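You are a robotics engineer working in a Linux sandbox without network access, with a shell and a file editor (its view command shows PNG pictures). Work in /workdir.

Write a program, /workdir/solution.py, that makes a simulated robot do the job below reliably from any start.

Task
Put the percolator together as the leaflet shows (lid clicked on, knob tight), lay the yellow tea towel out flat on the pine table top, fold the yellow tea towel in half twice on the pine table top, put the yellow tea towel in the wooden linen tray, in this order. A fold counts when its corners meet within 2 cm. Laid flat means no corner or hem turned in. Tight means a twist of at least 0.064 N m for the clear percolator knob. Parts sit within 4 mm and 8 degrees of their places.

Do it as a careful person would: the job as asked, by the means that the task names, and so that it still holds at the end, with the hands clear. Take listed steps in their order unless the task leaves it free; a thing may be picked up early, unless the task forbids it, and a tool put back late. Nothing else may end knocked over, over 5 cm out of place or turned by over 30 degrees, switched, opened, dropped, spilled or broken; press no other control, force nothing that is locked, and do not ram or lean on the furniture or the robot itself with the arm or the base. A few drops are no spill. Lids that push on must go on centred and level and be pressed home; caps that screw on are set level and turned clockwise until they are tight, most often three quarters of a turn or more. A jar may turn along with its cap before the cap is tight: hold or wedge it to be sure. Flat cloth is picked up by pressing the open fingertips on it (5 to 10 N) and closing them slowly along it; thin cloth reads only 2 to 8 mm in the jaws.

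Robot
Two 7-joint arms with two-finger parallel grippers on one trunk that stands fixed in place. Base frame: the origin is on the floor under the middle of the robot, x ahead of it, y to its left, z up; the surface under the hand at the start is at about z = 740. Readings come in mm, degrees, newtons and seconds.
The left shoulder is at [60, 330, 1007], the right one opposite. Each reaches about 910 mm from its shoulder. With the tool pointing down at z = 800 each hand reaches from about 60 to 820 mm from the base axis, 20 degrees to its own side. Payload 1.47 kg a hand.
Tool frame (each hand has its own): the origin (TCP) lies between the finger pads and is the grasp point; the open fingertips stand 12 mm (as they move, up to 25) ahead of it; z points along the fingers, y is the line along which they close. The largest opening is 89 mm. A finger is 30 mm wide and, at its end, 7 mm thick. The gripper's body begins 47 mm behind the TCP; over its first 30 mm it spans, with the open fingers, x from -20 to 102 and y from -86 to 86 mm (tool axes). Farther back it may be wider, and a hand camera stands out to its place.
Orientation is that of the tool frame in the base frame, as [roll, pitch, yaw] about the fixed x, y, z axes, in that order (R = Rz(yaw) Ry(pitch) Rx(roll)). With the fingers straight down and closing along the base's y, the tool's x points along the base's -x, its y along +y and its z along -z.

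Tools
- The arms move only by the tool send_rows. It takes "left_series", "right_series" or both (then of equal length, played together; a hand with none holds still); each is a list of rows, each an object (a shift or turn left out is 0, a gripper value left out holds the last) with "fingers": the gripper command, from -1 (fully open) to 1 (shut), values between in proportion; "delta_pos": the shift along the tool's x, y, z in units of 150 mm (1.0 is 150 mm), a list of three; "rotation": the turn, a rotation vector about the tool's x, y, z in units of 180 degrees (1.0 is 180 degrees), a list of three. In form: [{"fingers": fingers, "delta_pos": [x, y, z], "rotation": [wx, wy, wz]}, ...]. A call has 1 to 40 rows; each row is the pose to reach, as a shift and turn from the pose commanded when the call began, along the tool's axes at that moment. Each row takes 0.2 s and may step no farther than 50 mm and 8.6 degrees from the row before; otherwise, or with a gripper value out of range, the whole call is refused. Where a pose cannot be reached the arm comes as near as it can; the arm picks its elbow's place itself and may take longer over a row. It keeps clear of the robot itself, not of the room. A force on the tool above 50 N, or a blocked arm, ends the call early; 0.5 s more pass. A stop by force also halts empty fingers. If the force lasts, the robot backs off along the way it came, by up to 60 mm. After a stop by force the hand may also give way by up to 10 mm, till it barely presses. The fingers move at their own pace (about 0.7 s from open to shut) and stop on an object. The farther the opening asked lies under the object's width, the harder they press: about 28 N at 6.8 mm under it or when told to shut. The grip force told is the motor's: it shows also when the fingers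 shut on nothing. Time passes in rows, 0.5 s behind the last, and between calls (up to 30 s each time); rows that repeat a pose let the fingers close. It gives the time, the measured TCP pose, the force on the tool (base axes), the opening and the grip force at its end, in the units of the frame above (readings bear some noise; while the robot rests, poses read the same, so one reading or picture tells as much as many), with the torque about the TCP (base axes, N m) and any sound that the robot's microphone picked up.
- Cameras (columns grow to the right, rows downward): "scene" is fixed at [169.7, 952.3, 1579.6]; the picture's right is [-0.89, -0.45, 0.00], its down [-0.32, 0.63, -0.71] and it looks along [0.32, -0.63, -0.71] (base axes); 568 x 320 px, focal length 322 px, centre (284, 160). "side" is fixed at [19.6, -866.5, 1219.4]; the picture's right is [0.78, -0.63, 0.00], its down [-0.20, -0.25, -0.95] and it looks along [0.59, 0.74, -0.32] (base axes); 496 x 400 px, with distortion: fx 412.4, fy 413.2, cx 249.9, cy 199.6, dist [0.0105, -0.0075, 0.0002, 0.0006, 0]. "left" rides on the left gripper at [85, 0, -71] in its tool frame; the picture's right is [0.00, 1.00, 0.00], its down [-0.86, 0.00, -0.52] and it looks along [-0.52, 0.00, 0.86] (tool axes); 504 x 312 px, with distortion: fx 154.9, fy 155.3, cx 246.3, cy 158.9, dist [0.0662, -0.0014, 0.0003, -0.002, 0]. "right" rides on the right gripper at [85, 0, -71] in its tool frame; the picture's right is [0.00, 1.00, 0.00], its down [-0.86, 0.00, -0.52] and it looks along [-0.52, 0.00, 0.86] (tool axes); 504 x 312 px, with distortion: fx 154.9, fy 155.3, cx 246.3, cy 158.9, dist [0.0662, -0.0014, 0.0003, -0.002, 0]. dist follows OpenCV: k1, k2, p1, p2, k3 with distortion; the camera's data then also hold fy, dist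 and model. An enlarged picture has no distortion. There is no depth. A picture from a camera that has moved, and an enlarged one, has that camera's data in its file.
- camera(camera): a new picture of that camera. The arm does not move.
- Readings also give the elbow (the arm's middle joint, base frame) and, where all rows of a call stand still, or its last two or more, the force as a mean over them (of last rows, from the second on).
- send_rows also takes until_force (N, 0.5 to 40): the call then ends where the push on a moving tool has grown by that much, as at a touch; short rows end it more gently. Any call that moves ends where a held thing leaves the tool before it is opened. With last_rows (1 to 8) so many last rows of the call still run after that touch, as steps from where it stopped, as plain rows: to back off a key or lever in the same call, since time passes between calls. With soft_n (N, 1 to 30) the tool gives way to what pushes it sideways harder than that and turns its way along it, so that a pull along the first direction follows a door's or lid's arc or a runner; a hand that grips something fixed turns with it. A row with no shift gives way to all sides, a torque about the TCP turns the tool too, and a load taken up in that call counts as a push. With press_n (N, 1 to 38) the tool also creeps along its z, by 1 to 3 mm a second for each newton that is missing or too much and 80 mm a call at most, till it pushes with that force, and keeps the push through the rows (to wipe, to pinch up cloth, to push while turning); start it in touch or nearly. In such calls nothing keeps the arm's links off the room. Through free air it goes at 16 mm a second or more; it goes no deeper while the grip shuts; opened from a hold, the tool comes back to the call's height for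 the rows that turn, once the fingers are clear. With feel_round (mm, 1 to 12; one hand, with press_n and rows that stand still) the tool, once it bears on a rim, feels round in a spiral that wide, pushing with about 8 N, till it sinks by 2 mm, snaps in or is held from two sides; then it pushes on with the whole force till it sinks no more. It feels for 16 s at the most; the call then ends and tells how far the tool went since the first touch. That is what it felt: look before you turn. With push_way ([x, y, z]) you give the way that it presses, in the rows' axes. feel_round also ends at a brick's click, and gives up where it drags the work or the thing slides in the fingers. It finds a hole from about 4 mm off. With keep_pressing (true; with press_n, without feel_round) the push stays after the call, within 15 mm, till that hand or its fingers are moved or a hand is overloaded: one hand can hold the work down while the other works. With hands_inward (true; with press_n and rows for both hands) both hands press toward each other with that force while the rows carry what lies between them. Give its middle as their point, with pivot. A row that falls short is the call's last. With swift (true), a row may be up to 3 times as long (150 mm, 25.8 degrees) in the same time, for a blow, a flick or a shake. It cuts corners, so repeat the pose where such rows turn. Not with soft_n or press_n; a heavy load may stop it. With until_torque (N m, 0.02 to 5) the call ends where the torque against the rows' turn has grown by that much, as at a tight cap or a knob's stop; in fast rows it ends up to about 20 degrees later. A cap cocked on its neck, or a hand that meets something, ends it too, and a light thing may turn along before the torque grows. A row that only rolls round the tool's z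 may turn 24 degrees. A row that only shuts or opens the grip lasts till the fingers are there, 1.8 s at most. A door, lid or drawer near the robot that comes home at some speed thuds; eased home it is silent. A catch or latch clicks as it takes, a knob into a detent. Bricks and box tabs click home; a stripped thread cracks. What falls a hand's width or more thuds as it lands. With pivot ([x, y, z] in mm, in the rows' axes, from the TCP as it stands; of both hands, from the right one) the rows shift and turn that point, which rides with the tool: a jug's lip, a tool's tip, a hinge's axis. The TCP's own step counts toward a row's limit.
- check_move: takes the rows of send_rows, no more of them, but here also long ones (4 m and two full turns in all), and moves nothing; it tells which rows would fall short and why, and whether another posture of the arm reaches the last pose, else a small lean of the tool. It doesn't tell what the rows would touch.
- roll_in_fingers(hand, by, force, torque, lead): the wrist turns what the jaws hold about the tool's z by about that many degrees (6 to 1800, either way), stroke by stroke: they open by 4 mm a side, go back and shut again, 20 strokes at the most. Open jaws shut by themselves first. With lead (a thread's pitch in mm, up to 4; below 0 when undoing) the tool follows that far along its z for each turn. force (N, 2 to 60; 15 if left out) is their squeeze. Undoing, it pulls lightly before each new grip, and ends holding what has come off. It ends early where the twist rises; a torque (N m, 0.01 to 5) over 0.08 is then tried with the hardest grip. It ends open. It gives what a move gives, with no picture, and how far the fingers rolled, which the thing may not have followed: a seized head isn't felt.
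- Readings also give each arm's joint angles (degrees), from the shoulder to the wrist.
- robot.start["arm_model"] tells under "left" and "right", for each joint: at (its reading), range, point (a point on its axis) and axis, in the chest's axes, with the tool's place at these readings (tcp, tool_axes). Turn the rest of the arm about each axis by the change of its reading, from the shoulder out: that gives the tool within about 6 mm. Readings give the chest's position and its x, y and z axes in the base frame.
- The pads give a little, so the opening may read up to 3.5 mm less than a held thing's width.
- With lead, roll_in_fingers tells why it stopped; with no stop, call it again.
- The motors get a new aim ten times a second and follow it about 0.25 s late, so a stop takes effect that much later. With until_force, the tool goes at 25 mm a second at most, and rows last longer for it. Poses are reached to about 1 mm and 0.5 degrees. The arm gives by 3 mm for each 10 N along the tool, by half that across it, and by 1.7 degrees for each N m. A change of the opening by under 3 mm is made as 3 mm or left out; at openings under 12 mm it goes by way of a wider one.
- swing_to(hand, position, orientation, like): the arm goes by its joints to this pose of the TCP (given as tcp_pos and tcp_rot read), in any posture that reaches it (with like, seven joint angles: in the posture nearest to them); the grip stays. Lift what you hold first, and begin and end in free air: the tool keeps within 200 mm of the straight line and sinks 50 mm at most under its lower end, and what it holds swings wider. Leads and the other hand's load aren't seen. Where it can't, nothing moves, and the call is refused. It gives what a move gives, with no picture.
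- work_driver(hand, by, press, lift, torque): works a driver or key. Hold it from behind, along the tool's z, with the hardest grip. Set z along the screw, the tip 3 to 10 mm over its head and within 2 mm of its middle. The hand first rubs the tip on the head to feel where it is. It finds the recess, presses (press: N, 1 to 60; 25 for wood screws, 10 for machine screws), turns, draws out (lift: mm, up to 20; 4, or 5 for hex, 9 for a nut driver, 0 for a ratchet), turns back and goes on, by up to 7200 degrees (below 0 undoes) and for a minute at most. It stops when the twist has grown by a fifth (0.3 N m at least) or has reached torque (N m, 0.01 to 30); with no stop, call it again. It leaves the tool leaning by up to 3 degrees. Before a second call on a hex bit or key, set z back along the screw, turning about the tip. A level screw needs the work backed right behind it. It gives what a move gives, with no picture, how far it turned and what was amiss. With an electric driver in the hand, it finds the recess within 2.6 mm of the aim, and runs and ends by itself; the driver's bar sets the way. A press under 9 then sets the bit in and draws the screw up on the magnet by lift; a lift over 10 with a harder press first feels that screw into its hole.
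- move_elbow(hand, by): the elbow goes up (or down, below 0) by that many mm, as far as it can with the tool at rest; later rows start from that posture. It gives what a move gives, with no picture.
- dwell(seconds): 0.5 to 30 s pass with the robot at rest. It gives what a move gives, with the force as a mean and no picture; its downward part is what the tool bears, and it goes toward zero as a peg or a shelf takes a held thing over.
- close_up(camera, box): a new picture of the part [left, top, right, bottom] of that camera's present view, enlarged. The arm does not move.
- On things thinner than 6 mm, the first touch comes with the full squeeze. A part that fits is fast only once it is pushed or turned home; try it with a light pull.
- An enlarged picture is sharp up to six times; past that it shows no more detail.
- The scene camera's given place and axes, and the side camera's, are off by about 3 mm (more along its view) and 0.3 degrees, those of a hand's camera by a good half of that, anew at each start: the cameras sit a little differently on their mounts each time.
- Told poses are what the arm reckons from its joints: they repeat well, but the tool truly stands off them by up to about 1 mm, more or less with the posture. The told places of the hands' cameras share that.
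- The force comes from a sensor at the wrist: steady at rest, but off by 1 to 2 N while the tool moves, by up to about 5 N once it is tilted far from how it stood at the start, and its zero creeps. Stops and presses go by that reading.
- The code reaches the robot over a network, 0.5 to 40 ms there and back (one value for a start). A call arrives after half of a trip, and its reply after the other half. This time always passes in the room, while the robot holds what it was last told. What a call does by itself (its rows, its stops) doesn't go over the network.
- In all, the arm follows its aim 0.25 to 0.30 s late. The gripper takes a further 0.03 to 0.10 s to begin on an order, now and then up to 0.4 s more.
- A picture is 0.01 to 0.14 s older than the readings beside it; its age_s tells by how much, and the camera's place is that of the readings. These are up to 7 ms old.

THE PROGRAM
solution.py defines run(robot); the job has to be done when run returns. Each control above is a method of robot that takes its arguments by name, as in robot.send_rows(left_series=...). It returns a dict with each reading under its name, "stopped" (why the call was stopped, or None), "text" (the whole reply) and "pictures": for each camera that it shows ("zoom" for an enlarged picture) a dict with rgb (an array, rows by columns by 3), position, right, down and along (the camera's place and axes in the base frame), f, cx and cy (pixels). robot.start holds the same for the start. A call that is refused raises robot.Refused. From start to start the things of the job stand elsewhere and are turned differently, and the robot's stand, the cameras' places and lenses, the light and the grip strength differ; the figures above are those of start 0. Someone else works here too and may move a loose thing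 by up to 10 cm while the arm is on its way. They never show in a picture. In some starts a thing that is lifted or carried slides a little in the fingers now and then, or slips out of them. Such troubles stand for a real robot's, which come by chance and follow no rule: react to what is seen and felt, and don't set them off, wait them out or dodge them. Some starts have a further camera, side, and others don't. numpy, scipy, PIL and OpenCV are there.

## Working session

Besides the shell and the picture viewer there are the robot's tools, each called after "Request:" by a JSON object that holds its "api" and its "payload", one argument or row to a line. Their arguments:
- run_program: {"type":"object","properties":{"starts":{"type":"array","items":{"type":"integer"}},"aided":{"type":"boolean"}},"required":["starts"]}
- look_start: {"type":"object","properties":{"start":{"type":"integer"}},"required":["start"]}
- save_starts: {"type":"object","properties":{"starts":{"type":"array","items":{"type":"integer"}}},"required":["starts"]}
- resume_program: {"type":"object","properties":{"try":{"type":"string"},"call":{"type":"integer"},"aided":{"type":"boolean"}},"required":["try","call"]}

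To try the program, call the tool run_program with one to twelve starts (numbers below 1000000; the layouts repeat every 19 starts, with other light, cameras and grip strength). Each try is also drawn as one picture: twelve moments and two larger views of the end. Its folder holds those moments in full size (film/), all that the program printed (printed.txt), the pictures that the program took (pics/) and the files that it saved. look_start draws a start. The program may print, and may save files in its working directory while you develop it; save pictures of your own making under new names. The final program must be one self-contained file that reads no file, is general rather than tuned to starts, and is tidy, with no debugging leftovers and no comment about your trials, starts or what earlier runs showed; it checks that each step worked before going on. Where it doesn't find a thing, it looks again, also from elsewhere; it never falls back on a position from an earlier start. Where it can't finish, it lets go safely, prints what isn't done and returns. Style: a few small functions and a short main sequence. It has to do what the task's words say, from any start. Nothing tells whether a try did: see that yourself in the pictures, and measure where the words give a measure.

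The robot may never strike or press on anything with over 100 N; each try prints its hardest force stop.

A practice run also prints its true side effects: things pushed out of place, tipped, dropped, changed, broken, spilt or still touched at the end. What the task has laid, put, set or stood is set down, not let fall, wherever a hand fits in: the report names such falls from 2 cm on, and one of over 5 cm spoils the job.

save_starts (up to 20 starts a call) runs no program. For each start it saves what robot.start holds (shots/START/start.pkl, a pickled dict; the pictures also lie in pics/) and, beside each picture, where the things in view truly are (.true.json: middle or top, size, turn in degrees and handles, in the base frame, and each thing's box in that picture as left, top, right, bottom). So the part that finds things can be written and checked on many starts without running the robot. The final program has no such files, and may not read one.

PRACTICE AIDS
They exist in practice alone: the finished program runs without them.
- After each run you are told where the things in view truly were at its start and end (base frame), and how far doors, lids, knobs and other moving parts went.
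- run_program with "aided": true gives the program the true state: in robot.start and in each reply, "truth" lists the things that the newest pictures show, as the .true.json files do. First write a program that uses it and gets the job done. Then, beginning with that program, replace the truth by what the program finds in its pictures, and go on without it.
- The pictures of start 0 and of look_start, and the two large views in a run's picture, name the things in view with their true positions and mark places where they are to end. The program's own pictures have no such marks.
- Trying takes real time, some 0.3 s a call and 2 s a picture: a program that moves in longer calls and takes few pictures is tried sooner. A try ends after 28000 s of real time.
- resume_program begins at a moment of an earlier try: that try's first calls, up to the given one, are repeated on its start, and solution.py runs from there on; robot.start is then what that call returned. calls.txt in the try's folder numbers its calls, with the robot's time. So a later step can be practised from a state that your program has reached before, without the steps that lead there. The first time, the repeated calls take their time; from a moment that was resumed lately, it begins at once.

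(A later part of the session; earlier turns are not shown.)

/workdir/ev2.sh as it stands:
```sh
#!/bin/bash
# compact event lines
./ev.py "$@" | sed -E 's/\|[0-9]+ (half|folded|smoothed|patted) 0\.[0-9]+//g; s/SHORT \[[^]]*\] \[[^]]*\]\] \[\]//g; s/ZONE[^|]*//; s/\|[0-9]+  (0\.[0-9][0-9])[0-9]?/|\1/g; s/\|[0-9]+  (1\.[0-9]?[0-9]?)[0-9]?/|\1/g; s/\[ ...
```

Request:
{"api": "run_program", "payload": {
  "starts": [27,28,29,30,31,32,33,34,36,37,21,43],
  "aided": true
}}

```text
start 27: the program ran to its end; ended at 1305 s after 702 calls; force stops 0; side effects: none; picture: runs/084_start27/film.png
truly, at the start (base frame, mm): percolator pot middle [560.0, 366.0, 802.0], turned 5.0 degrees; pump stem middle [394.0, 219.0, 808.0], turned -92.0 degrees; grounds basket middle [395.0, 312.0, 764.0], turned -92.0 degrees; spreader plate middle [285.0, 238.0, 750.0], turned -92.0 degrees; percolator lid middle [294.0, 363.0, 756.0], turned -92.0 degrees; clear percolator knob middle [402.0, 401.0, 758.0], turned -92.0 degrees; yellow tea towel middle [485.0, 4.0, 765.0], its own corners [[389.0, -63.0, 741.0], [478.0, 45.0, 741.0], [429.0, 83.0, 741.0], [545.0, -134.0, 741.0]], 23% lying open; pine table top top [620.0, -2.0, 740.0], turned 90.0 degrees; linen box top [447.0, -363.0, 746.0], turned -91.0 degrees; swivel spout middle [650.0, 555.0, 792.0], turned -90.0 degrees; percolator leaflet middle [690.0, -3.0, 873.0], turned -86.0 degrees; draining tray middle [340.0, 311.0, 746.0], turned -92.0 degrees; spout rest middle [653.0, 555.0, 763.0], turned -90.0 degrees; nylon bearing ring middle [555.0, 655.0, 744.0], turned -90.0 degrees; wooden linen tray middle [447.0, -363.0, 762.0], turned -91.0 degrees; blue index button middle [635.0, 665.0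, 745.0], turned -90.0 degrees
truly, at the end (base frame, mm): percolator pot middle [560.0, 366.0, 802.0], turned 5.0 degrees; pump stem middle [394.0, 219.0, 808.0], turned -92.0 degrees; grounds basket middle [395.0, 312.0, 764.0], turned -92.0 degrees; spreader plate middle [285.0, 238.0, 750.0], turned -92.0 degrees; percolator lid middle [294.0, 363.0, 756.0], turned -92.0 degrees; clear percolator knob middle [402.0, 401.0, 758.0], turned -92.0 degrees; yellow tea towel middle [451.0, -368.0, 749.0], its own corners [[559.0, -289.0, 749.0], [552.0, -288.0, 751.0], [552.0, -286.0, 756.0], [546.0, -289.0, 747.0]], 26% lying open; pine table top top [620.0, -2.0, 740.0], turned 90.0 degrees; linen box top [454.0, -364.0, 746.0], turned -90.0 degrees; wooden linen tray middle [454.0, -364.0, 762.0], turned -90.0 degrees; draining tray middle [340.0, 311.0, 746.0], turned -92.0 degrees; ginger tin middle [385.0, -735.0, 778.0], turned -95.0 degrees; nutmeg tin middle [465.0, -735.0, 778.0], turned -84.0 degrees; swivel spout middle [650.0, 555.0, 792.0], turned -90.0 degrees

start 28: the program ran to its end; ended at 809 s after 431 calls; force stops 0; side effects: none; picture: runs/084_start28/film.png
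truly, at the start (base frame, mm): percolator pot middle [585.0, 344.0, 802.0], turned 6.0 degrees; pump stem middle [401.0, 196.0, 808.0], turned -99.0 degrees; grounds basket middle [413.0, 288.0, 764.0], turned -99.0 degrees; spreader plate middle [295.0, 228.0, 750.0], turned -99.0 degrees; percolator lid middle [319.0, 351.0, 756.0], turned -99.0 degrees; clear percolator knob middle [431.0, 376.0, 758.0], turned -99.0 degrees; yellow tea towel middle [461.0, 15.0, 769.0], its own corners [[373.0, -44.0, 741.0], [462.0, 75.0, 741.0], [404.0, 115.0, 743.0], [535.0, -89.0, 741.0]], 20% lying open; pine table top top [620.0, -2.0, 740.0], turned 90.0 degrees; linen box top [409.0, -358.0, 746.0], turned -88.0 degrees; draining tray middle [359.0, 294.0, 746.0], turned -99.0 degrees; swivel spout middle [650.0, 555.0, 792.0], turned -90.0 degrees; percolator leaflet middle [676.0, 32.0, 873.0], turned -93.0 degrees; spout rest middle [653.0, 555.0, 763.0], turned -90.0 degrees
truly, at the end (base frame, mm): percolator pot middle [585.0, 344.0, 802.0], turned 6.0 degrees; pump stem middle [401.0, 196.0, 808.0], turned -99.0 degrees; grounds basket middle [413.0, 288.0, 764.0], turned -99.0 degrees; spreader plate middle [295.0, 228.0, 750.0], turned -99.0 degrees; percolator lid middle [319.0, 351.0, 756.0], turned -99.0 degrees; clear percolator knob middle [431.0, 376.0, 758.0], turned -99.0 degrees; yellow tea towel middle [420.0, -377.0, 750.0], its own corners [[526.0, -300.0, 747.0], [521.0, -296.0, 759.0], [527.0, -298.0, 752.0], [522.0, -300.0, 750.0]], 26% lying open; pine table top top [620.0, -2.0, 740.0], turned 90.0 degrees; linen box top [417.0, -360.0, 746.0], turned -90.0 degrees; wooden linen tray middle [417.0, -360.0, 762.0], turned -90.0 degrees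; draining tray middle [359.0, 294.0, 746.0], turned -99.0 degrees; ginger tin middle [385.0, -735.0, 778.0], turned -95.0 degrees; nutmeg tin middle [465.0, -735.0, 778.0], turned -84.0 degrees; swivel spout middle [650.0, 555.0, 792.0], turned -90.0 degrees

start 29: the program ran to its end; ended at 965 s after 479 calls; force stops 0; side effects: none; picture: runs/084_start29/film.png
truly, at the start (base frame, mm): percolator pot middle [586.0, 320.0, 802.0], turned -130.0 degrees; pump stem middle [397.0, 204.0, 808.0], turned -96.0 degrees; grounds basket middle [404.0, 297.0, 764.0], turned -96.0 degrees; spreader plate middle [289.0, 231.0, 750.0], turned -96.0 degrees; percolator lid middle [307.0, 355.0, 756.0], turned -96.0 degrees; clear percolator knob middle [417.0, 385.0, 758.0], turned -96.0 degrees; yellow tea towel middle [428.0, -73.0, 770.0], its own corners [[344.0, -139.0, 741.0], [419.0, -15.0, 741.0], [374.0, 5.0, 741.0], [510.0, -164.0, 741.0]], 19% lying open; pine table top top [620.0, -2.0, 740.0], turned 90.0 degrees; linen box top [379.0, -332.0, 746.0], turned -85.0 degrees; draining tray middle [349.0, 300.0, 746.0], turned -96.0 degrees; percolator leaflet middle [700.0, -25.0, 873.0], turned -92.0 degrees; wooden linen tray middle [379.0, -332.0, 762.0], turned -85.0 degrees
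truly, at the end (base frame, mm): percolator pot middle [586.0, 320.0, 802.0], turned -130.0 degrees; pump stem middle [397.0, 204.0, 808.0], turned -96.0 degrees; grounds basket middle [404.0, 297.0, 764.0], turned -96.0 degrees; spreader plate middle [289.0, 231.0, 750.0], turned -96.0 degrees; percolator lid middle [307.0, 355.0, 756.0], turned -96.0 degrees; clear percolator knob middle [417.0, 385.0, 758.0], turned -96.0 degrees; yellow tea towel middle [375.0, -341.0, 749.0], its own corners [[467.0, -245.0, 747.0], [457.0, -243.0, 753.0], [462.0, -245.0, 761.0], [459.0, -244.0, 747.0]], 26% lying open; pine table top top [620.0, -2.0, 740.0], turned 90.0 degrees; linen box top [376.0, -332.0, 746.0], turned -84.0 degrees; wooden linen tray middle [376.0, -332.0, 762.0], turned -84.0 degrees; draining tray middle [349.0, 300.0, 746.0], turned -96.0 degrees; ginger tin middle [385.0, -735.0, 778.0], turned -95.0 degrees; nutmeg tin middle [465.0, -735.0, 778.0], turned -84.0 degrees; swivel spout middle [650.0, 555.0, 792.0], turned -90.0 degrees

start 30: the program ran to its end; ended at 1316 s after 715 calls; force stops 0; side effects: none; picture: runs/084_start30/film.png
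truly, at the start (base frame, mm): percolator pot middle [592.0, 484.0, 802.0], turned 75.0 degrees; pump stem middle [421.0, 294.0, 808.0], turned -96.0 degrees; grounds basket middle [428.0, 387.0, 764.0], turned -96.0 degrees; spreader plate middle [313.0, 320.0, 750.0], turned -96.0 degrees; percolator lid middle [330.0, 444.0, 756.0], turned -96.0 degrees; clear percolator knob middle [440.0, 475.0, 758.0], turned -96.0 degrees; yellow tea towel middle [403.0, 50.0, 766.0], its own corners [[327.0, -33.0, 741.0], [378.0, 94.0, 741.0], [346.0, 115.0, 741.0], [518.0, -13.0, 743.0]], 20% lying open; pine table top top [620.0, 98.0, 740.0], turned 90.0 degrees; linen box top [406.0, -227.0, 746.0], turned -90.0 degrees; percolator leaflet middle [713.0, 83.0, 873.0], turned -91.0 degrees; wooden linen tray middle [406.0, -227.0, 762.0], turned -90.0 degrees; draining tray middle [373.0, 390.0, 746.0], turned -96.0 degrees; pod tower leaflet middle [929.0, -127.0, 873.0], turned -90.0 degrees
truly, at the end (base frame, mm): percolator pot middle [592.0, 484.0, 802.0], turned 75.0 degrees; pump stem middle [421.0, 294.0, 808.0], turned -96.0 degrees; grounds basket middle [428.0, 387.0, 764.0], turned -96.0 degrees; spreader plate middle [313.0, 320.0, 750.0], turned -96.0 degrees; percolator lid middle [330.0, 444.0, 756.0], turned -96.0 degrees; clear percolator knob middle [440.0, 475.0, 758.0], turned -96.0 degrees; yellow tea towel middle [405.0, -230.0, 751.0], its own corners [[496.0, -142.0, 760.0], [499.0, -142.0, 747.0], [505.0, -141.0, 749.0], [494.0, -140.0, 757.0]], 25% lying open; pine table top top [620.0, 98.0, 740.0], turned 90.0 degrees; linen box top [410.0, -228.0, 746.0], turned -91.0 degrees; draining tray middle [373.0, 390.0, 746.0], turned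 -96.0 degrees; ginger tin middle [387.0, -638.0, 778.0], turned -96.0 degrees; nutmeg tin middle [465.0, -635.0, 778.0], turned -84.0 degrees; wooden linen tray middle [410.0, -228.0, 762.0], turned -91.0 degrees; moving label middle [605.0, -615.0, 815.0], turned -90.0 degrees; paprika tin middle [390.0, -730.0, 778.0], turned -86.0 degrees; oregano tin middle [470.0, -730.0, 778.0], turned -93.0 degrees

start 31: the program ran to its end; ended at 608 s after 316 calls; force stops 0; side effects: none; picture: runs/084_start31/film.png
truly, at the start (base frame, mm): percolator pot middle [561.0, 339.0, 802.0], turned -48.0 degrees; pump stem middle [406.0, 251.0, 808.0], turned -87.0 degrees; grounds basket middle [399.0, 343.0, 764.0], turned -87.0 degrees; spreader plate middle [296.0, 260.0, 750.0], turned -87.0 degrees; percolator lid middle [293.0, 385.0, 756.0], turned -87.0 degrees; clear percolator knob middle [397.0, 432.0, 758.0], turned -87.0 degrees; yellow tea towel middle [452.0, -18.0, 765.0], its own corners [[366.0, -88.0, 741.0], [435.0, 27.0, 743.0], [410.0, 65.0, 742.0], [537.0, -123.0, 741.0]], 21% lying open; pine table top top [620.0, -2.0, 740.0], turned 90.0 degrees; linen box top [452.0, -253.0, 746.0], turned -83.0 degrees; draining tray middle [344.0, 338.0, 746.0], turned -87.0 degrees; wooden linen tray middle [452.0, -253.0, 762.0], turned -83.0 degrees; percolator leaflet middle [720.0, -2.0, 873.0], turned -90.0 degrees
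truly, at the end (base frame, mm): percolator pot middle [561.0, 339.0, 802.0], turned -48.0 degrees; pump stem middle [406.0, 251.0, 808.0], turned -87.0 degrees; grounds basket middle [399.0, 343.0, 764.0], turned -87.0 degrees; spreader plate middle [296.0, 260.0, 750.0], turned -87.0 degrees; percolator lid middle [293.0, 385.0, 756.0], turned -87.0 degrees; clear percolator knob middle [397.0, 432.0, 758.0], turned -87.0 degrees; yellow tea towel middle [462.0, -261.0, 750.0], its own corners [[558.0, -167.0, 751.0], [550.0, -168.0, 749.0], [554.0, -166.0, 747.0], [550.0, -169.0, 757.0]], 26% lying open; pine table top top [620.0, -2.0, 740.0], turned 90.0 degrees; linen box top [460.0, -255.0, 746.0], turned -83.0 degrees; draining tray middle [344.0, 338.0, 746.0], turned -87.0 degrees; wooden linen tray middle [460.0, -255.0, 762.0], turned -83.0 degrees; ginger tin middle [385.0, -735.0, 778.0], turned -95.0 degrees; nutmeg tin middle [465.0, -735.0, 778.0], turned -84.0 degrees; swivel spout middle [650.0, 555.0, 792.0], turned -90.0 degrees

start 32: the program ran to its end; ended at 857 s after 465 calls; force stops 0; side effects: none; picture: runs/084_start32/film.png
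truly, at the start (base frame, mm): percolator pot middle [539.0, 283.0, 802.0], turned 103.0 degrees; pump stem middle [396.0, 270.0, 808.0], turned -95.0 degrees; grounds basket middle [401.0, 362.0, 764.0], turned -95.0 degrees; spreader plate middle [288.0, 294.0, 750.0], turned -95.0 degrees; percolator lid middle [302.0, 418.0, 756.0], turned -95.0 degrees; clear percolator knob middle [412.0, 451.0, 758.0], turned -95.0 degrees; yellow tea towel middle [446.0, 49.0, 768.0], its own corners [[354.0, -13.0, 741.0], [435.0, 108.0, 741.0], [387.0, 149.0, 741.0], [505.0, -71.0, 741.0]], 21% lying open; pine table top top [620.0, 48.0, 740.0], turned 90.0 degrees; linen box top [421.0, -291.0, 746.0], turned -97.0 degrees; draining tray middle [346.0, 364.0, 746.0], turned -95.0 degrees; wooden linen tray middle [421.0, -291.0, 762.0], turned -97.0 degrees; percolator leaflet middle [720.0, 48.0, 873.0], turned -90.0 degrees
truly, at the end (base frame, mm): percolator pot middle [539.0, 283.0, 802.0], turned 103.0 degrees; pump stem middle [396.0, 270.0, 808.0], turned -95.0 degrees; grounds basket middle [401.0, 362.0, 764.0], turned -95.0 degrees; spreader plate middle [288.0, 294.0, 750.0], turned -95.0 degrees; percolator lid middle [302.0, 418.0, 756.0], turned -95.0 degrees; clear percolator knob middle [412.0, 451.0, 758.0], turned -95.0 degrees; yellow tea towel middle [430.0, -304.0, 750.0], its own corners [[540.0, -229.0, 751.0], [535.0, -228.0, 753.0], [533.0, -223.0, 754.0], [535.0, -230.0, 749.0]], 25% lying open; pine table top top [620.0, 48.0, 740.0], turned 90.0 degrees; linen box top [424.0, -295.0, 746.0], turned -95.0 degrees; draining tray middle [346.0, 364.0, 746.0], turned -95.0 degrees; wooden linen tray middle [424.0, -295.0, 762.0], turned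 -95.0 degrees; ginger tin middle [387.0, -688.0, 778.0], turned -95.0 degrees; nutmeg tin middle [465.0, -685.0, 778.0], turned -84.0 degrees; moving label middle [605.0, -665.0, 815.0], turned -90.0 degrees

start 33: the program ran to its end; ended at 725 s after 379 calls; force stops 0; side effects: none; picture: runs/084_start33/film.png
truly, at the start (base frame, mm): percolator pot middle [592.0, 459.0, 802.0], turned -95.0 degrees; pump stem middle [425.0, 320.0, 808.0], turned -97.0 degrees; grounds basket middle [433.0, 413.0, 764.0], turned -97.0 degrees; spreader plate middle [318.0, 348.0, 750.0], turned -97.0 degrees; percolator lid middle [336.0, 471.0, 756.0], turned -97.0 degrees; clear percolator knob middle [446.0, 501.0, 758.0], turned -97.0 degrees; yellow tea towel middle [423.0, 42.0, 767.0], its own corners [[333.0, -22.0, 741.0], [399.0, 74.0, 741.0], [370.0, 124.0, 741.0], [503.0, -60.0, 741.0]], 20% lying open; pine table top top [620.0, 98.0, 740.0], turned 90.0 degrees; linen box top [430.0, -255.0, 746.0], turned -97.0 degrees; percolator leaflet middle [670.0, 143.0, 873.0], turned -80.0 degrees; draining tray middle [378.0, 416.0, 746.0], turned -97.0 degrees; wooden linen tray middle [430.0, -255.0, 762.0], turned -97.0 degrees
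truly, at the end (base frame, mm): percolator pot middle [592.0, 459.0, 802.0], turned -95.0 degrees; pump stem middle [425.0, 320.0, 808.0], turned -97.0 degrees; grounds basket middle [433.0, 413.0, 764.0], turned -97.0 degrees; spreader plate middle [318.0, 348.0, 750.0], turned -97.0 degrees; percolator lid middle [336.0, 471.0, 756.0], turned -97.0 degrees; clear percolator knob middle [446.0, 501.0, 758.0], turned -97.0 degrees; yellow tea towel middle [439.0, -263.0, 749.0], its own corners [[543.0, -184.0, 759.0], [543.0, -187.0, 747.0], [550.0, -188.0, 749.0], [541.0, -185.0, 751.0]], 26% lying open; pine table top top [620.0, 98.0, 740.0], turned 90.0 degrees; linen box top [433.0, -254.0, 746.0], turned -97.0 degrees; draining tray middle [378.0, 416.0, 746.0], turned -97.0 degrees; ginger tin middle [385.0, -639.0, 778.0], turned -95.0 degrees; nutmeg tin middle [465.0, -635.0, 778.0], turned -84.0 degrees; wooden linen tray middle [433.0, -254.0, 762.0], turned -97.0 degrees; moving label middle [605.0, -615.0, 815.0], turned -90.0 degrees; paprika tin middle [390.0, -730.0, 778.0], turned -86.0 degrees; oregano tin middle [470.0, -730.0, 778.0], turned -93.0 degrees

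start 34: the program ran to its end; ended at 652 s after 353 calls; force stops 0; side effects: none; picture: runs/084_start34/film.png
truly, at the start (base frame, mm): percolator pot middle [606.0, 266.0, 802.0], turned 86.0 degrees; pump stem middle [476.0, 191.0, 808.0], turned -81.0 degrees; grounds basket middle [458.0, 283.0, 764.0], turned -81.0 degrees; spreader plate middle [365.0, 188.0, 750.0], turned -81.0 degrees; percolator lid middle [349.0, 312.0, 756.0], turned -81.0 degrees; clear percolator knob middle [447.0, 371.0, 758.0], turned -81.0 degrees; yellow tea towel middle [463.0, -31.0, 768.0], its own corners [[381.0, -100.0, 741.0], [449.0, 25.0, 741.0], [402.0, 39.0, 741.0], [544.0, -154.0, 741.0]], 23% lying open; pine table top top [670.0, -2.0, 740.0], turned 90.0 degrees; linen box top [463.0, -290.0, 746.0], turned -79.0 degrees; draining tray middle [405.0, 271.0, 746.0], turned -81.0 degrees; wooden linen tray middle [463.0, -290.0, 762.0], turned -79.0 degrees
truly, at the end (base frame, mm): percolator pot middle [606.0, 266.0, 802.0], turned 86.0 degrees; pump stem middle [476.0, 191.0, 808.0], turned -81.0 degrees; grounds basket middle [458.0, 283.0, 764.0], turned -81.0 degrees; spreader plate middle [365.0, 188.0, 750.0], turned -81.0 degrees; percolator lid middle [349.0, 312.0, 756.0], turned -81.0 degrees; clear percolator knob middle [447.0, 371.0, 758.0], turned -81.0 degrees; yellow tea towel middle [467.0, -310.0, 750.0], its own corners [[551.0, -211.0, 756.0], [551.0, -215.0, 747.0], [556.0, -216.0, 748.0], [549.0, -211.0, 748.0]], 26% lying open; pine table top top [670.0, -2.0, 740.0], turned 90.0 degrees; linen box top [457.0, -289.0, 746.0], turned -79.0 degrees; wooden linen tray middle [457.0, -289.0, 762.0], turned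 -79.0 degrees; draining tray middle [405.0, 271.0, 746.0], turned -81.0 degrees; ginger tin middle [436.0, -737.0, 778.0], turned -96.0 degrees

start 36: the program ran to its end; ended at 873 s after 469 calls; force stops 0; side effects: none; picture: runs/084_start36/film.png
truly, at the start (base frame, mm): percolator pot middle [551.0, 424.0, 802.0], turned -40.0 degrees; pump stem middle [396.0, 290.0, 808.0], turned -89.0 degrees; grounds basket middle [392.0, 383.0, 764.0], turned -89.0 degrees; spreader plate middle [286.0, 304.0, 750.0], turned -89.0 degrees; percolator lid middle [289.0, 429.0, 756.0], turned -89.0 degrees; clear percolator knob middle [395.0, 472.0, 758.0], turned -89.0 degrees; yellow tea towel middle [483.0, 61.0, 767.0], its own corners [[384.0, 19.0, 741.0], [481.0, 116.0, 741.0], [457.0, 159.0, 759.0], [541.0, -46.0, 741.0]], 22% lying open; pine table top top [620.0, 48.0, 740.0], turned 90.0 degrees; linen box top [386.0, -236.0, 746.0], turned -96.0 degrees; percolator leaflet middle [696.0, 46.0, 873.0], turned -93.0 degrees; wooden linen tray middle [386.0, -236.0, 762.0], turned -96.0 degrees; draining tray middle [338.0, 380.0, 746.0], turned -89.0 degrees
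truly, at the end (base frame, mm): percolator pot middle [551.0, 424.0, 802.0], turned -40.0 degrees; pump stem middle [396.0, 290.0, 808.0], turned -89.0 degrees; grounds basket middle [392.0, 383.0, 764.0], turned -89.0 degrees; spreader plate middle [286.0, 304.0, 750.0], turned -89.0 degrees; percolator lid middle [289.0, 429.0, 756.0], turned -89.0 degrees; clear percolator knob middle [395.0, 472.0, 758.0], turned -89.0 degrees; yellow tea towel middle [380.0, -248.0, 749.0], its own corners [[489.0, -175.0, 759.0], [485.0, -179.0, 747.0], [492.0, -178.0, 753.0], [487.0, -177.0, 757.0]], 26% lying open; pine table top top [620.0, 48.0, 740.0], turned 90.0 degrees; linen box top [384.0, -238.0, 746.0], turned -95.0 degrees; draining tray middle [338.0, 380.0, 746.0], turned -89.0 degrees; ginger tin middle [385.0, -685.0, 778.0], turned -95.0 degrees; wooden linen tray middle [384.0, -238.0, 762.0], turned -95.0 degrees; nutmeg tin middle [465.0, -685.0, 778.0], turned -84.0 degrees; moving label middle [605.0, -665.0, 815.0], turned -90.0 degrees

start 37: the program ran to its end; ended at 1821 s after 1000 calls; force stops 0; side effects: none; picture: runs/084_start37/film.png
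truly, at the start (base frame, mm): percolator pot middle [590.0, 469.0, 802.0], turned -137.0 degrees; pump stem middle [404.0, 316.0, 808.0], turned -89.0 degrees; grounds basket middle [399.0, 409.0, 764.0], turned -89.0 degrees; spreader plate middle [293.0, 329.0, 750.0], turned -89.0 degrees; percolator lid middle [295.0, 454.0, 756.0], turned -89.0 degrees; clear percolator knob middle [400.0, 498.0, 758.0], turned -89.0 degrees; yellow tea towel middle [401.0, 70.0, 765.0], its own corners [[308.0, 19.0, 741.0], [395.0, 129.0, 741.0], [334.0, 159.0, 741.0], [500.0, -21.0, 741.0]], 21% lying open; linen box top [377.0, -230.0, 746.0], turned -92.0 degrees; draining tray middle [344.0, 405.0, 746.0], turned -89.0 degrees; swivel spout middle [650.0, 655.0, 792.0], turned -90.0 degrees; percolator leaflet middle [667.0, 105.0, 873.0], turned -82.0 degrees; spout rest middle [653.0, 655.0, 763.0], turned -90.0 degrees; wooden linen tray middle [377.0, -230.0, 762.0], turned -92.0 degrees; nylon bearing ring middle [555.0, 755.0, 744.0], turned -90.0 degrees
truly, at the end (base frame, mm): percolator pot middle [590.0, 469.0, 802.0], turned -137.0 degrees; pump stem middle [404.0, 316.0, 808.0], turned -89.0 degrees; grounds basket middle [399.0, 409.0, 764.0], turned -89.0 degrees; spreader plate middle [293.0, 329.0, 750.0], turned -89.0 degrees; percolator lid middle [295.0, 454.0, 756.0], turned -89.0 degrees; clear percolator knob middle [400.0, 498.0, 758.0], turned -89.0 degrees; yellow tea towel middle [383.0, -246.0, 750.0], its own corners [[496.0, -177.0, 756.0], [483.0, -170.0, 749.0], [489.0, -168.0, 747.0], [484.0, -174.0, 757.0]], 26% lying open; pine table top top [620.0, 98.0, 740.0], turned 90.0 degrees; linen box top [380.0, -230.0, 746.0], turned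 -92.0 degrees; draining tray middle [344.0, 405.0, 746.0], turned -89.0 degrees; ginger tin middle [386.0, -639.0, 778.0], turned -97.0 degrees; nutmeg tin middle [465.0, -635.0, 778.0], turned -84.0 degrees; wooden linen tray middle [380.0, -230.0, 762.0], turned -92.0 degrees; moving label middle [605.0, -615.0, 815.0], turned -90.0 degrees; paprika tin middle [390.0, -730.0, 778.0], turned -86.0 degrees; oregano tin middle [470.0, -730.0, 778.0], turned -93.0 degrees

start 21: the program ran to its end; ended at 640 s after 343 calls; force stops 0; side effects: none; picture: runs/084_start21/film.png
truly, at the start (base frame, mm): percolator pot middle [570.0, 303.0, 802.0], turned 85.0 degrees; pump stem middle [438.0, 139.0, 808.0], turned -85.0 degrees; grounds basket middle [427.0, 232.0, 764.0], turned -85.0 degrees; spreader plate middle [327.0, 146.0, 750.0], turned -85.0 degrees; percolator lid middle [321.0, 271.0, 756.0], turned -85.0 degrees; clear percolator knob middle [423.0, 321.0, 758.0], turned -85.0 degrees; yellow tea towel middle [436.0, -98.0, 770.0], its own corners [[349.0, -154.0, 741.0], [428.0, -42.0, 741.0], [373.0, -4.0, 741.0], [545.0, -186.0, 781.0]], 19% lying open; pine table top top [620.0, -52.0, 740.0], turned 90.0 degrees; linen box top [427.0, -305.0, 746.0], turned -66.0 degrees; draining tray middle [373.0, 224.0, 746.0], turned -85.0 degrees; wooden linen tray middle [427.0, -305.0, 762.0], turned -66.0 degrees; percolator leaflet middle [720.0, -52.0, 873.0], turned -90.0 degrees
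truly, at the end (base frame, mm): percolator pot middle [570.0, 303.0, 802.0], turned 85.0 degrees; pump stem middle [438.0, 139.0, 808.0], turned -85.0 degrees; grounds basket middle [427.0, 232.0, 764.0], turned -85.0 degrees; spreader plate middle [327.0, 146.0, 750.0], turned -85.0 degrees; percolator lid middle [321.0, 271.0, 756.0], turned -85.0 degrees; clear percolator knob middle [423.0, 321.0, 758.0], turned -85.0 degrees; yellow tea towel middle [439.0, -315.0, 749.0], its own corners [[504.0, -204.0, 763.0], [507.0, -205.0, 747.0], [511.0, -203.0, 750.0], [503.0, -207.0, 759.0]], 26% lying open; pine table top top [620.0, -52.0, 740.0], turned 90.0 degrees; linen box top [430.0, -309.0, 746.0], turned -68.0 degrees; wooden linen tray middle [430.0, -309.0, 762.0], turned -68.0 degrees; draining tray middle [373.0, 224.0, 746.0], turned -85.0 degrees; nylon bearing ring middle [555.0, 605.0, 744.0], turned -90.0 degrees; swivel spout middle [650.0, 505.0, 792.0], turned -90.0 degrees

start 43: the program ran to its end; ended at 1071 s after 566 calls; force stops 0; side effects: none; picture: runs/084_start43/film.png
truly, at the start (base frame, mm): percolator pot middle [557.0, 432.0, 802.0], turned 156.0 degrees; pump stem middle [402.0, 332.0, 808.0], turned -88.0 degrees; grounds basket middle [396.0, 425.0, 764.0], turned -88.0 degrees; spreader plate middle [291.0, 343.0, 750.0], turned -88.0 degrees; percolator lid middle [291.0, 468.0, 756.0], turned -88.0 degrees; clear percolator knob middle [396.0, 514.0, 758.0], turned -88.0 degrees; yellow tea towel middle [452.0, 87.0, 769.0], its own corners [[370.0, 15.0, 741.0], [440.0, 128.0, 741.0], [395.0, 167.0, 741.0], [536.0, 0.0, 741.0]], 19% lying open; pine table top top [620.0, 98.0, 740.0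], turned 90.0 degrees; linen box top [436.0, -236.0, 746.0], turned -94.0 degrees; draining tray middle [341.0, 420.0, 746.0], turned -88.0 degrees; percolator leaflet middle [714.0, 105.0, 873.0], turned -90.0 degrees; wooden linen tray middle [436.0, -236.0, 762.0], turned -94.0 degrees
truly, at the end (base frame, mm): percolator pot middle [557.0, 432.0, 802.0], turned 156.0 degrees; pump stem middle [402.0, 332.0, 808.0], turned -88.0 degrees; grounds basket middle [396.0, 425.0, 764.0], turned -88.0 degrees; spreader plate middle [291.0, 343.0, 750.0], turned -88.0 degrees; percolator lid middle [291.0, 468.0, 756.0], turned -88.0 degrees; clear percolator knob middle [396.0, 514.0, 758.0], turned -88.0 degrees; yellow tea towel middle [425.0, -245.0, 749.0], its own corners [[527.0, -166.0, 753.0], [524.0, -163.0, 749.0], [526.0, -160.0, 748.0], [522.0, -171.0, 766.0]], 27% lying open; pine table top top [620.0, 98.0, 740.0], turned 90.0 degrees; linen box top [433.0, -236.0, 746.0], turned -94.0 degrees; draining tray middle [341.0, 420.0, 746.0], turned -88.0 degrees; ginger tin middle [384.0, -635.0, 778.0], turned -95.0 degrees; nutmeg tin middle [465.0, -635.0, 778.0], turned -84.0 degrees; wooden linen tray middle [433.0, -236.0, 762.0], turned -94.0 degrees; moving label middle [605.0, -615.0, 815.0], turned -90.0 degrees; paprika tin middle [390.0, -730.0, 778.0], turned -86.0 degrees; oregano tin middle [470.0, -730.0, 778.0], turned -93.0 degrees
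```

```bash
cd /workdir; ./ev2.sh 084 200
```

```text
== 21 |0.21 r4.9 |0.42 T433 l2.3 W500 |0.57 l4.9 r2.3 W323 SHORT ['r' [613 -418 959] [330 -450 1080 -70 0 0] 'l' [614 -95 942] [330 450 1080 70 0 0]] ['ow 3: the arm is stretched; short by 19 mm and 0 degre |0.75 l4.9 r2.3 W341 |0.95 <0 [18 -1 -42 -2] 14 21 19> l2.3 r2.3 W413 |1.00 <0 [7 -3 -2 -0] 2 10 7> FOLD1 311 l6.1 r2.3 half{-2,3 1,3} |0.51 HALF 179 folded<13>{-2,2,4 1,-6,8 -5,-3,12} <[-2 -6 -1 -4] 2 4 0> stroke<12>{-2,2,3 1,-6,8 -3,0,12} stroke<12>{-2,2,3 1,-6,8 -3,1,12} smoothed<12>{-2,2,3 1,-6,9 -3,0,12} <[-2 -7 -2 -5] 3 3 1> patted<12>{-2,2,3 1,-5,8 -3,1,12} <[-1 -5 -1 -4] 3 4 1> <[-0 -5 0 -4] 3 3 2> LIFT 9.9 12.2 in<16>{0,5,3 2,-5,12 0,-2,16} <[1 -3 -3 -8] 3 3 4> end<15>{0,5,3 0,-4,12 -2,-2,15} <[0 -4 -3 -6] 3 2 3> home<16>{4,2,3 -4,-2,12 -3,1,16} DONE 639
== 27 |0.24 r2.7 |0.40 T389 l2.4 W473 |0.55 l2.4 r4.1 W328 |0.49 r7.7 |7 0.3 T324 l2.7 W421 |0.40 l2.4 r7.7 W228 |0.72 l2.4 r11.6 W368 |0.73 r2.7 |0.39 T359 l2.4 W498 |0.52 l6.0 r7.7 W427 |0.99 <0 [7 -7 -4 -5] 2 10 6> FOLD1 532 l2.4 r2.4 half{-22,-18 -6,14} |0.53 HALF 175 folded<40>{23,18,1 -5,-11,1 -10,-2,5} <[9 -5 -0 13] 5 12 16> stroke<40>{-24,-18,0 -28,-28,1 -32,-15,3} stroke<40>{-28,-28,0 -23,-18,0 -31,-14,3} smoothed<40>{-23,-18,0 -28,-28,1 -31,-15,4} <[11 -9 -1 15] 6 11 16> patted<41>{-29,-29,0 -25,-18,0 -32,-16,4} <[11 -9 -2 15] 7 12 17> <[12 -9 -1 16] 7 10 17> <[11 -8 -1 15] 6 11 17> TROUBLE the folded towel's corners do not meet |0.26 r4.4 |0.10 T49 TROUBLE trails too short |0.12 r0.9 TROUBLE the grip of is too slight |0.12 r10.9 |0.33 T337 l2.0 W460 |0.51 l6.8 r2.4 W342 |0.73 l5.3 r2.4 W403 |1.00 <0 [8 -5 -1 -1] 3 8 5> FOLD1 979 l2.4 r2.4 half{-2,7 0,7} |0.53 HALF 178 folded<16>{1,9,1 -3,2,3 -10,6,11} <[0 -6 1 10] 3 7 4> stroke<15>{1,8,1 -3,1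,3 -10,6,9} stroke<15>{1,9,1 -3,2,3 -10,6,9} smoothed<15>{1,9,1 -3,2,3 -10,6,9} <[2 -7 0 10] 3 7 4> patted<14>{1,9,1 -3,2,2 -11,6,7} <[1 -6 1 10] 3 7 5> <[4 -6 2 10] 3 9 5> LIFT 6.0 12.4 in<14>{-1,13,2 -1,7,5 0,8,11} <[8 -4 1 -2] 2 5 9> end<13>{0,13,2 -2,6,4 -3,6,9} <[7 -4 1 -1 ] 2 4 8> home<13>{13,0,2 6,1,4 6,3,9} DONE 1305
== 28 |0.20 r4.8 |0.28 T205 TROUBLE trails too short |0.27 r3.3 |0.39 T396 l2.4 W500 |0.45 l2.4 r13.2 W368 |0.68 l8.4 r6.4 W343 |0.72 l7.7 r2.4 W288 |0.86 l9.2 r3.5 W388 |0.85 l2.4 r2.4 W412 |1.00 <0 [6 -0 -3 -3 ] 2 5 6> FOLD1 479 l2.4 r2.4 half{2,-5 -1,-3} |0.49 HALF 174 folded<21>{2,-3,2 -2,0,4 -8,-16,11} <[0 -9 -5 3] 4 5 7> stroke<15>{2,-3,2 -2,1,4 -6,-6,12} stroke<14>{1,-3,2 -2,1,4 -5,-5,12} smoothed<14>{1,-3,2 -2,1,4 -5,-5,12} <[-1 -7 -3 2] 3 4 3> patted<14>{2,-3,3 -2,1,5 -7,-5,11} <[0 -7 -4 3] 4 4 3> <[-1 -7 -1 3] 4 3 3> LIFT 6.8 7.3 in<17>{0,-4,2 -2,0,3 -1,-6,16} <[1 -9 -5 -3] 1 3 2> end<14>{1,-4,3 -2,0,4 -4,-6,12} <[1 -9 -5 -2] 2 3 2> home<14>{-4,0,3 1,2,5 -5,4,12} DONE 808
== 29 |0.19 r6.8 |0.29 T246 TROUBLE trails too short |0.26 r2.9 |0.41 T369 l3.1 W500 |0.57 l3.6 r2.9 W308 |0.62 r2.3 |0.34 T326 l6.0 W400 |0.54 l4.4 r3.6 W299 |0.52 r12.7 |0.30 T347 l6.5 W485 |0.57 STOP left hand: the held thing left the tool; STOP left hand: the held thing left the tool; 3.1 r2.3 W354 |0.86 l2.3 r2.3 W419 |1.01 <0 [1 -0 5 -0] 1 6 6> FOLD1 631 l2.3 r2.9 half{0,2 1,5} |0.51 HALF 177 folded<26>{3,3,1 -4,-6,8 -5,-5,24} <[-2 -7 -1 8] 3 7 4> stroke<21>{5,4,1 -3,-4,4 -6,-1,18} stroke<21>{5,3,1 -3,-5,5 -6,-2,18} smoothed<21>{5,4,1 -3,-5,5 -6,-2,18} <[-0 -8 -1 9] 3 5 4> patted<17>{4,4,1 -3,-5,2 -9,0,11} <[-1 -7 -1 9] 3 5 4> <[0 -7 0 8] 3 6 4> LIFT 8.3 7.3 in<19>{-3,-7,0 -2,-8,8 2,-3,18} <[3 -4 -0 -7] 5 3 4> end<15>{-3,-8,0 -4,-9,6 -1,-5,14} <[4 -5 -0 -6 ] 5 4 3> home<15>{-8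,1,0 -10,2,6 -5,0,14} DONE 964
== 30 |0.21 r6.0 |0.46 T359 l2.4 W465 |0.55 l3.2 r2.4 W348 |0.79 l4.8 r6.4 W362 |0.88 l10.4 r2.4 W358 |1.00 <0 [6 2 -4 -1] 2 7 9> FOLD1 306 l2.4 r2.4 half{0,0 1,3} |0.51 HALF 179 folded<12>{0,1,2 0,-5,5 -5,-2,11} <[-0 -0 -4 1] 2 5 5> stroke<13>{0,1,2 0,-5,5 -4,0,12} stroke<12>{0,0,2 0,-5,4 -4,0,11} smoothed<12>{0,0,2 1,-5,4 -4,0,11} <[0 -1 -5 -2] 3 6 6> patted<11>{-1,1,2 0,-5,4 -5,0,10} <[-0 -1 -4 -2] 3 6 5> TROUBLE the linen tray could not be slid to its place |0.25 r2.4 |0.31 T252 TROUBLE trails too short |0.29 r6.4 |0.26 T241 TROUBLE trails too short |0.27 r2.0 |0.37 T386 l2.4 W500 |0.43 l8.0 r2.4 W318 |0.59 r2.4 |0.37 T388 l11.2 W500 |0.57 l2.4 r6.8 W415 |1.01 <0 [2 -4 3 -0] 1 7 5> FOLD1 959 l2.8 r2.4 half{0,1 -3,2} |0.51 HALF 179 folded<19>{3,4,1 -7,-8,2 -11,-8,4} <[2 1 -4 10 ] 3 7 10> stroke<16>{3,4,1 -7,-7,2 -10,-4,5} stroke<15>{3,4,1 -6,-6,2 -9,-4,5} smoothed<15>{3,4,1 -6,-6,2 -9,-4,5} <[1 2 -3 2] 3 3 5> patted<15>{3,5,1 -6,-6,2 -9,-3,5} <[1 2 -4 4] 3 4 6> <[2 -0 -1 4] 3 5 5> LIFT 4.8 6.8 in<14>{-1,5,2 -1,-5,11 1,-4,13} <[2 -8 -3 -8] 7 5 2> end<14>{-1,6,2 -1,-5,11 1,-3,13} <[1 -9 -4 -6] 7 4 2> home<14>{6,1,2 -5,2,10 -3,0,13} DONE 1315
== 31 |0.21 r3.7 |0.35 T372 l9.6 W470 |0.52 l6.5 r2.5 W342 |0.86 l2.5 r2.8 W409 |1.00 <0 [1 -8 3 7] 3 9 10> FOLD1 274 l2.5 r2.5 half{-2,-8 0,-5} |0.52 HALF 176 folded<20>{0,-7,2 1,3,4 -3,-11,16} <[2 -8 -6 6] 5 7 9> stroke<19>{0,-6,2 1,3,4 -6,-8,16} stroke<21>{0,-5,2 1,5,4 -7,-7,18} smoothed<21>{0,-5,2 1,5,4 -7,-7,18} <[3 -11 -3 12 ] 5 6 9> patted<15>{0,-5,2 1,5,4 -8,-6,10} <[4 -11 -4 12] 5 6 9> <[5 -11 -1 13] 5 7 12> LIFT 6.5 4.3 in<14>{1,-4,2 1,4,4 3,-5,13} <[6 -7 -5 2 ] 4 5 6> end<10>{1,-4,2 1,4,4 2,-4,9} <[6 -6 -5 2] 4 5 6> home<11>{-4,-2,2 4,-1,4 -4,-3,10} DONE 608
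== 32 |0.21 r2.3 |0.24 T289 l2.3 W417 |0.57 l8.0 r2.3 W347 |0.55 r0.0 ! not in the hand |0.55 l12.2 r6.8 W298 |0.95 <0 [2 -0 -26 1] 3 35 43> r1.5 |0.52 T435 l2.3 W499 |0.55 l4.9 r2.3 W340 |0.82 l3.0 r1.9 W376 |0.91 <0 [-35 -15 -35 -0] 2 24 6> l1.9 r2.3 W399 |1.00 <0 [5 -1 -0 -4] 3 8 3> FOLD1 517 l5.3 r2.3 half{0,2 4,-7} |0.52 HALF 175 folded<11>{1,3,5 -1,-3,6 -8,-1,8} <[-1 -7 -1 3] 2 7 2> stroke<11>{1,2,5 -1,-3,6 -7,1,8} stroke<10>{1,3,5 0,-3,5 -6,1,8} smoothed<10>{1,3,5 0,-2,6 -6,1,8} <[2 -6 -3 1] 2 6 2> patted<10>{1,3,3 -1,-2,4 -8,0,5} <[0 -6 -3 4] 2 5 2> <[2 -6 -1 3] 2 8 2> LIFT 5.7 7.6 in<8>{-1,5,3 -2,0,4 -4,-1,7} <[1 -6 -1 -3] 4 4 3> end<10>{-1,5,2 -2,0,3 -7,-2,6} <[2 -6 -1 -0] 5 4 4> home<10>{5,1,2 0,2,4 -2,7,5} DONE 856
== 33 |0.21 r3.6 |0.42 T350 l2.8 W479 |0.54 l3.6 r2.4 W326 |0.65 r2.4 |0.47 T376 l2.8 W485 |0.54 l2.4 r6.0 W366 |0.88 l2.4 r2.4 W414 |1.01 <0 [3 3 2 -1] 1 5 6> FOLD1 398 l2.8 r6.9 half{-1,4 1,7} |0.51 HALF 175 folded<14>{0,4,2 -1,-7,4 -8,-4,11} <[2 2 -3 -3] 3 5 6> stroke<13>{0,4,2 -1,-7,4 -6,-1,11} stroke<12>{0,4,2 -1,-7,4 -6,-1,10} smoothed<12>{0,4,2 -1,-6,4 -6,-2,10} <[2 1 -2 -3] 3 4 7> patted<11>{-1,5,2 -2,-6,4 -7,-1,8} <[2 2 -3 -3] 4 5 5> <[3 0 -1 -2] 3 7 5> LIFT 7.6 7.6 in<13>{-1,8,2 -2,-2,4 -2,1,13} <[2 -5 -4 -5] 5 3 4> end<15>{-1,8,1 -3,-3,4 -4,-1,12} <[3 -6 -3 -5 ] 5 4 5> home<13>{7,-1,2 -2,2,4 0,3,12} DONE 725
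== 34 |0.22 r2.7 |0.35 T359 l3.5 W455 |0.60 l7.6 r2.4 W329 |0.75 l3.2 r1.9 W340 |0.94 <0 [-4 2 -22 -8] 5 34 40> l1.9 r2.4 W411 |1.01 <0 [-0 -3 4 2] 1 10 8> FOLD1 306 l2.4 r2.4 half{0,1 4,8} |0.51 HALF 178 folded<16>{2,2,1 -4,-5,3 -11,-2,10} <[-2 -5 -6 -2] 2 4 4> stroke<13>{2,2,1 -3,-3,2 -9,2,8} stroke<13>{2,2,1 -3,-3,2 -9,2,7} smoothed<13>{2,2,1 -3,-3,2 -9,2,7} <[-1 -7 -5 -0] 3 5 2> patted<13>{2,1,1 -4,-4,1 -10,1,5} <[-2 -7 -4 1] 3 6 2> <[-2 -6 -0 0] 3 3 4> LIFT 5.9 6.5 in<11>{2,5,1 0,-1,2 1,2,11} <[3 -3 -3 -4] 2 4 6> end<11>{2,5,1 -5,-1,1 -4,1,9} <[3 -6 -2 -3] 2 4 7> home<11>{5,-1,1 -2,4,1 0,4,9} DONE 652
== 36 |0.22 r8.1 |0.39 T342 l12.6 W452 |0.56 l4.8 r2.2 W358 |0.71 l9.6 r2.2 W350 |0.96 <0 [15 0 -17 -18 ] 9 42 39> r1.9 |0.51 T388 l2.2 W500 |0.57 l3.7 r2.2 W336 |0.62 r1.9 |0.51 T373 l1.9 W499 |0.57 l5.2 r1.9 W327 |0.75 l3.0 r11.8 W365 |0.99 <0 [3 -5 0 -2] 2 6 8> FOLD1 551 l2.2 r2.2 half{-1,4 -1,6} |0.50 HALF 176 folded<15>{1,4,8 -3,-1,10 -9,1,12} <[-0 -6 -1 3] 3 6 4> stroke<16>{0,5,7 -4,-1,10 -10,2,12} stroke<16>{1,4,7 -4,-1,9 -10,2,12} smoothed<16>{1,4,7 -4,-2,10 -10,1,13} <[0 -6 -2 2] 3 5 3> patted<14>{0,5,5 -4,1,6 -11,2,8} <[-1 -7 -1 3] 3 5 5> <[0 -6 0 3] 3 7 4> LIFT 4.8 7.8 in<14>{-1,6,6 1,1,12 -1,3,14} <[2 -4 -0 -5] 1 4 5> end<13>{-1,6,6 -2,2,10 -4,3,12} <[0 -6 0 -4] 1 4 3> home<13>{7,1,6 2,2,10 4,4,12} DONE 873
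== 37 |0.22 r10.0 |0.37 T364 l6.4 W439 |0.59 l6.4 r2.4 W341 |0.64 r2.4 |0.48 T360 l4.0 W451 |0.53 l2.4 r2.0 W312 |0.72 l4.0 r12.0 W294 |0.84 r0.0 STOP right hand: the held thing left the tool; STOP right hand: the held thing left the tool; TROUBLE could not be carried on |0.84 r6.0 |0.44 T383 l2.4 W499 |0.57 l2.4 r2.4 W330 |0.74 l6.4 r2.8 W364 |0.92 <0 [-30 0 -34 -6] 3 9 8> l2.8 r2.4 W374 |0.73 l6.4 r3.2 W321 |0.80 l2.4 r2.8 W350 |0.93 <0 [-23 1 -25 -4] 2 24 33> l2.4 r4.8 W429 |0.99 <0 [6 2 3 -13] 1 7 10> FOLD1 775 l6.0 r2.4 half{11,14 6,16} |0.52 HALF 172 folded<40>{-5,-26,0 11,11,3 -19,-10,18} <[8 2 -3 12] 7 14 15> stroke<40>{-5,-27,0 11,10,3 -18,-6,13} stroke<40>{-5,-27,0 11,10,3 -17,-5,13} smoothed<40>{-5,-27,0 11,10,3 -17,-5,13} <[6 1 -6 10] 8 12 11> patted<42>{-4,-29,2 11,10,3 -19,-5,11} <[7 1 -5 11] 8 13 13> <[8 -1 -3 12] 8 13 16> LIFT 4.8 9.2 in<47>{27,24,0 -6,-9,1 -3,-1,18} <[23 -8 -0 6] 4 20 26> <[24 -8 1 4] 4 21 27> <[23 -7 -0 7] 5 20 27> TROUBLE the folded towel's corners do not meet r2.0 |0.23 T231 TROUBLE trails too short |0.19 r5.6 |0.27 T236 TROUBLE trails too short |0.26 r11.6 |0.40 T340 l2.4 W502 |0.55 l2.0 r3.6 W350 |0.66 r1.2 TROUBLE the grip of is too slight |0.66 l2.8 r4.4 W274 |0.94 <0 [8 -17 -23 -9] 5 11 13> l2.4 r5.2 W402 |1.00 <0 [8 -4 -2 -2] 3 9 8> FOLD1 1493 l2.4 r6.0 half{8,-14 -4,-13} |0.50 HALF 173 folded<35>{5,-6,2 3,-26,8 12,8,10} <[5 2 -0 -6] 3 5 7> stroke<19>{4,-4,2 1,-7,6 11,9,8} stroke<18>{4,-5,2 1,-7,7 11,8,8} smoothed<18>{4,-5,2 1,-7,7 11,8,8} <[5 3 -1 -6] 3 5 6> patted<18>{4,-4,2 1,-6,6 11,9,8} <[4 3 -2 -5 ] 3 5 7> <[7 2 0 -4] 3 6 9> LIFT 7.6 7.2 in<16>{2,-6,2 8,7,8 6,-5,9} <[8 -10 -1 4] 2 8 11> end<16>{3,-6,2 9,7,9 7,-5,10} <[8 -10 -0 4] 2 11 13> <[8 -9 -2 0] 3 9 10> home<16>{-6,-2,2 7,-9,9 -5,-6,10} DONE 1820
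== 43 |0.20 r2.8 |0.42 T357 l3.2 W450 |0.55 l4.0 r8.8 W213 |0.39 r8.4 |0.55 T341 l2.0 W478 |0.58 l2.4 r4.4 W317 |0.42 r6.4 |0.56 T336 l6.8 W455 |0.57 l4.4 r5.6 W331 |0.76 l10.8 r2.4 W338 |0.86 l10.8 r3.6 W356 |0.87 l2.0 r5.2 W366 |0.89 l2.0 r2.0 W408 |0.90 <0 [6 -40 0 -33] 5 18 6> l4.8 r2.4 W408 |0.99 <0 [4 -6 -3 -3 ] 3 10 8> FOLD1 713 l2.4 r5.6 half{1,-11 2,-1} |0.51 HALF 178 folded<20>{2,-6,2 6,-2,4 -3,-13,15} <[-2 0 -4 -3] 3 6 5> stroke<19>{2,-6,2 6,-2,4 1,-6,18} stroke<18>{2,-6,2 6,-2,4 2,-5,17} smoothed<18>{2,-6,2 6,-2,4 2,-6,17} <[-2 -0 -4 -4] 4 5 6> patted<16>{2,-5,2 6,-1,4 1,-5,15} <[-2 0 -3 -4] 4 5 6> <[-0 -0 -1 -4] 4 7 6> LIFT 13.2 7.6 in<24>{4,-3,1 6,0,6 12,-4,20} <[-2 -9 -4 -3] 6 3 5> end<21>{4,-1,1 7,2,4 12,-3,17} <[-2 -10 -3 -2] 6 4 6> home<21>{-2,-3,1 1,-6,5 -4,-11,18} DONE 1070
```

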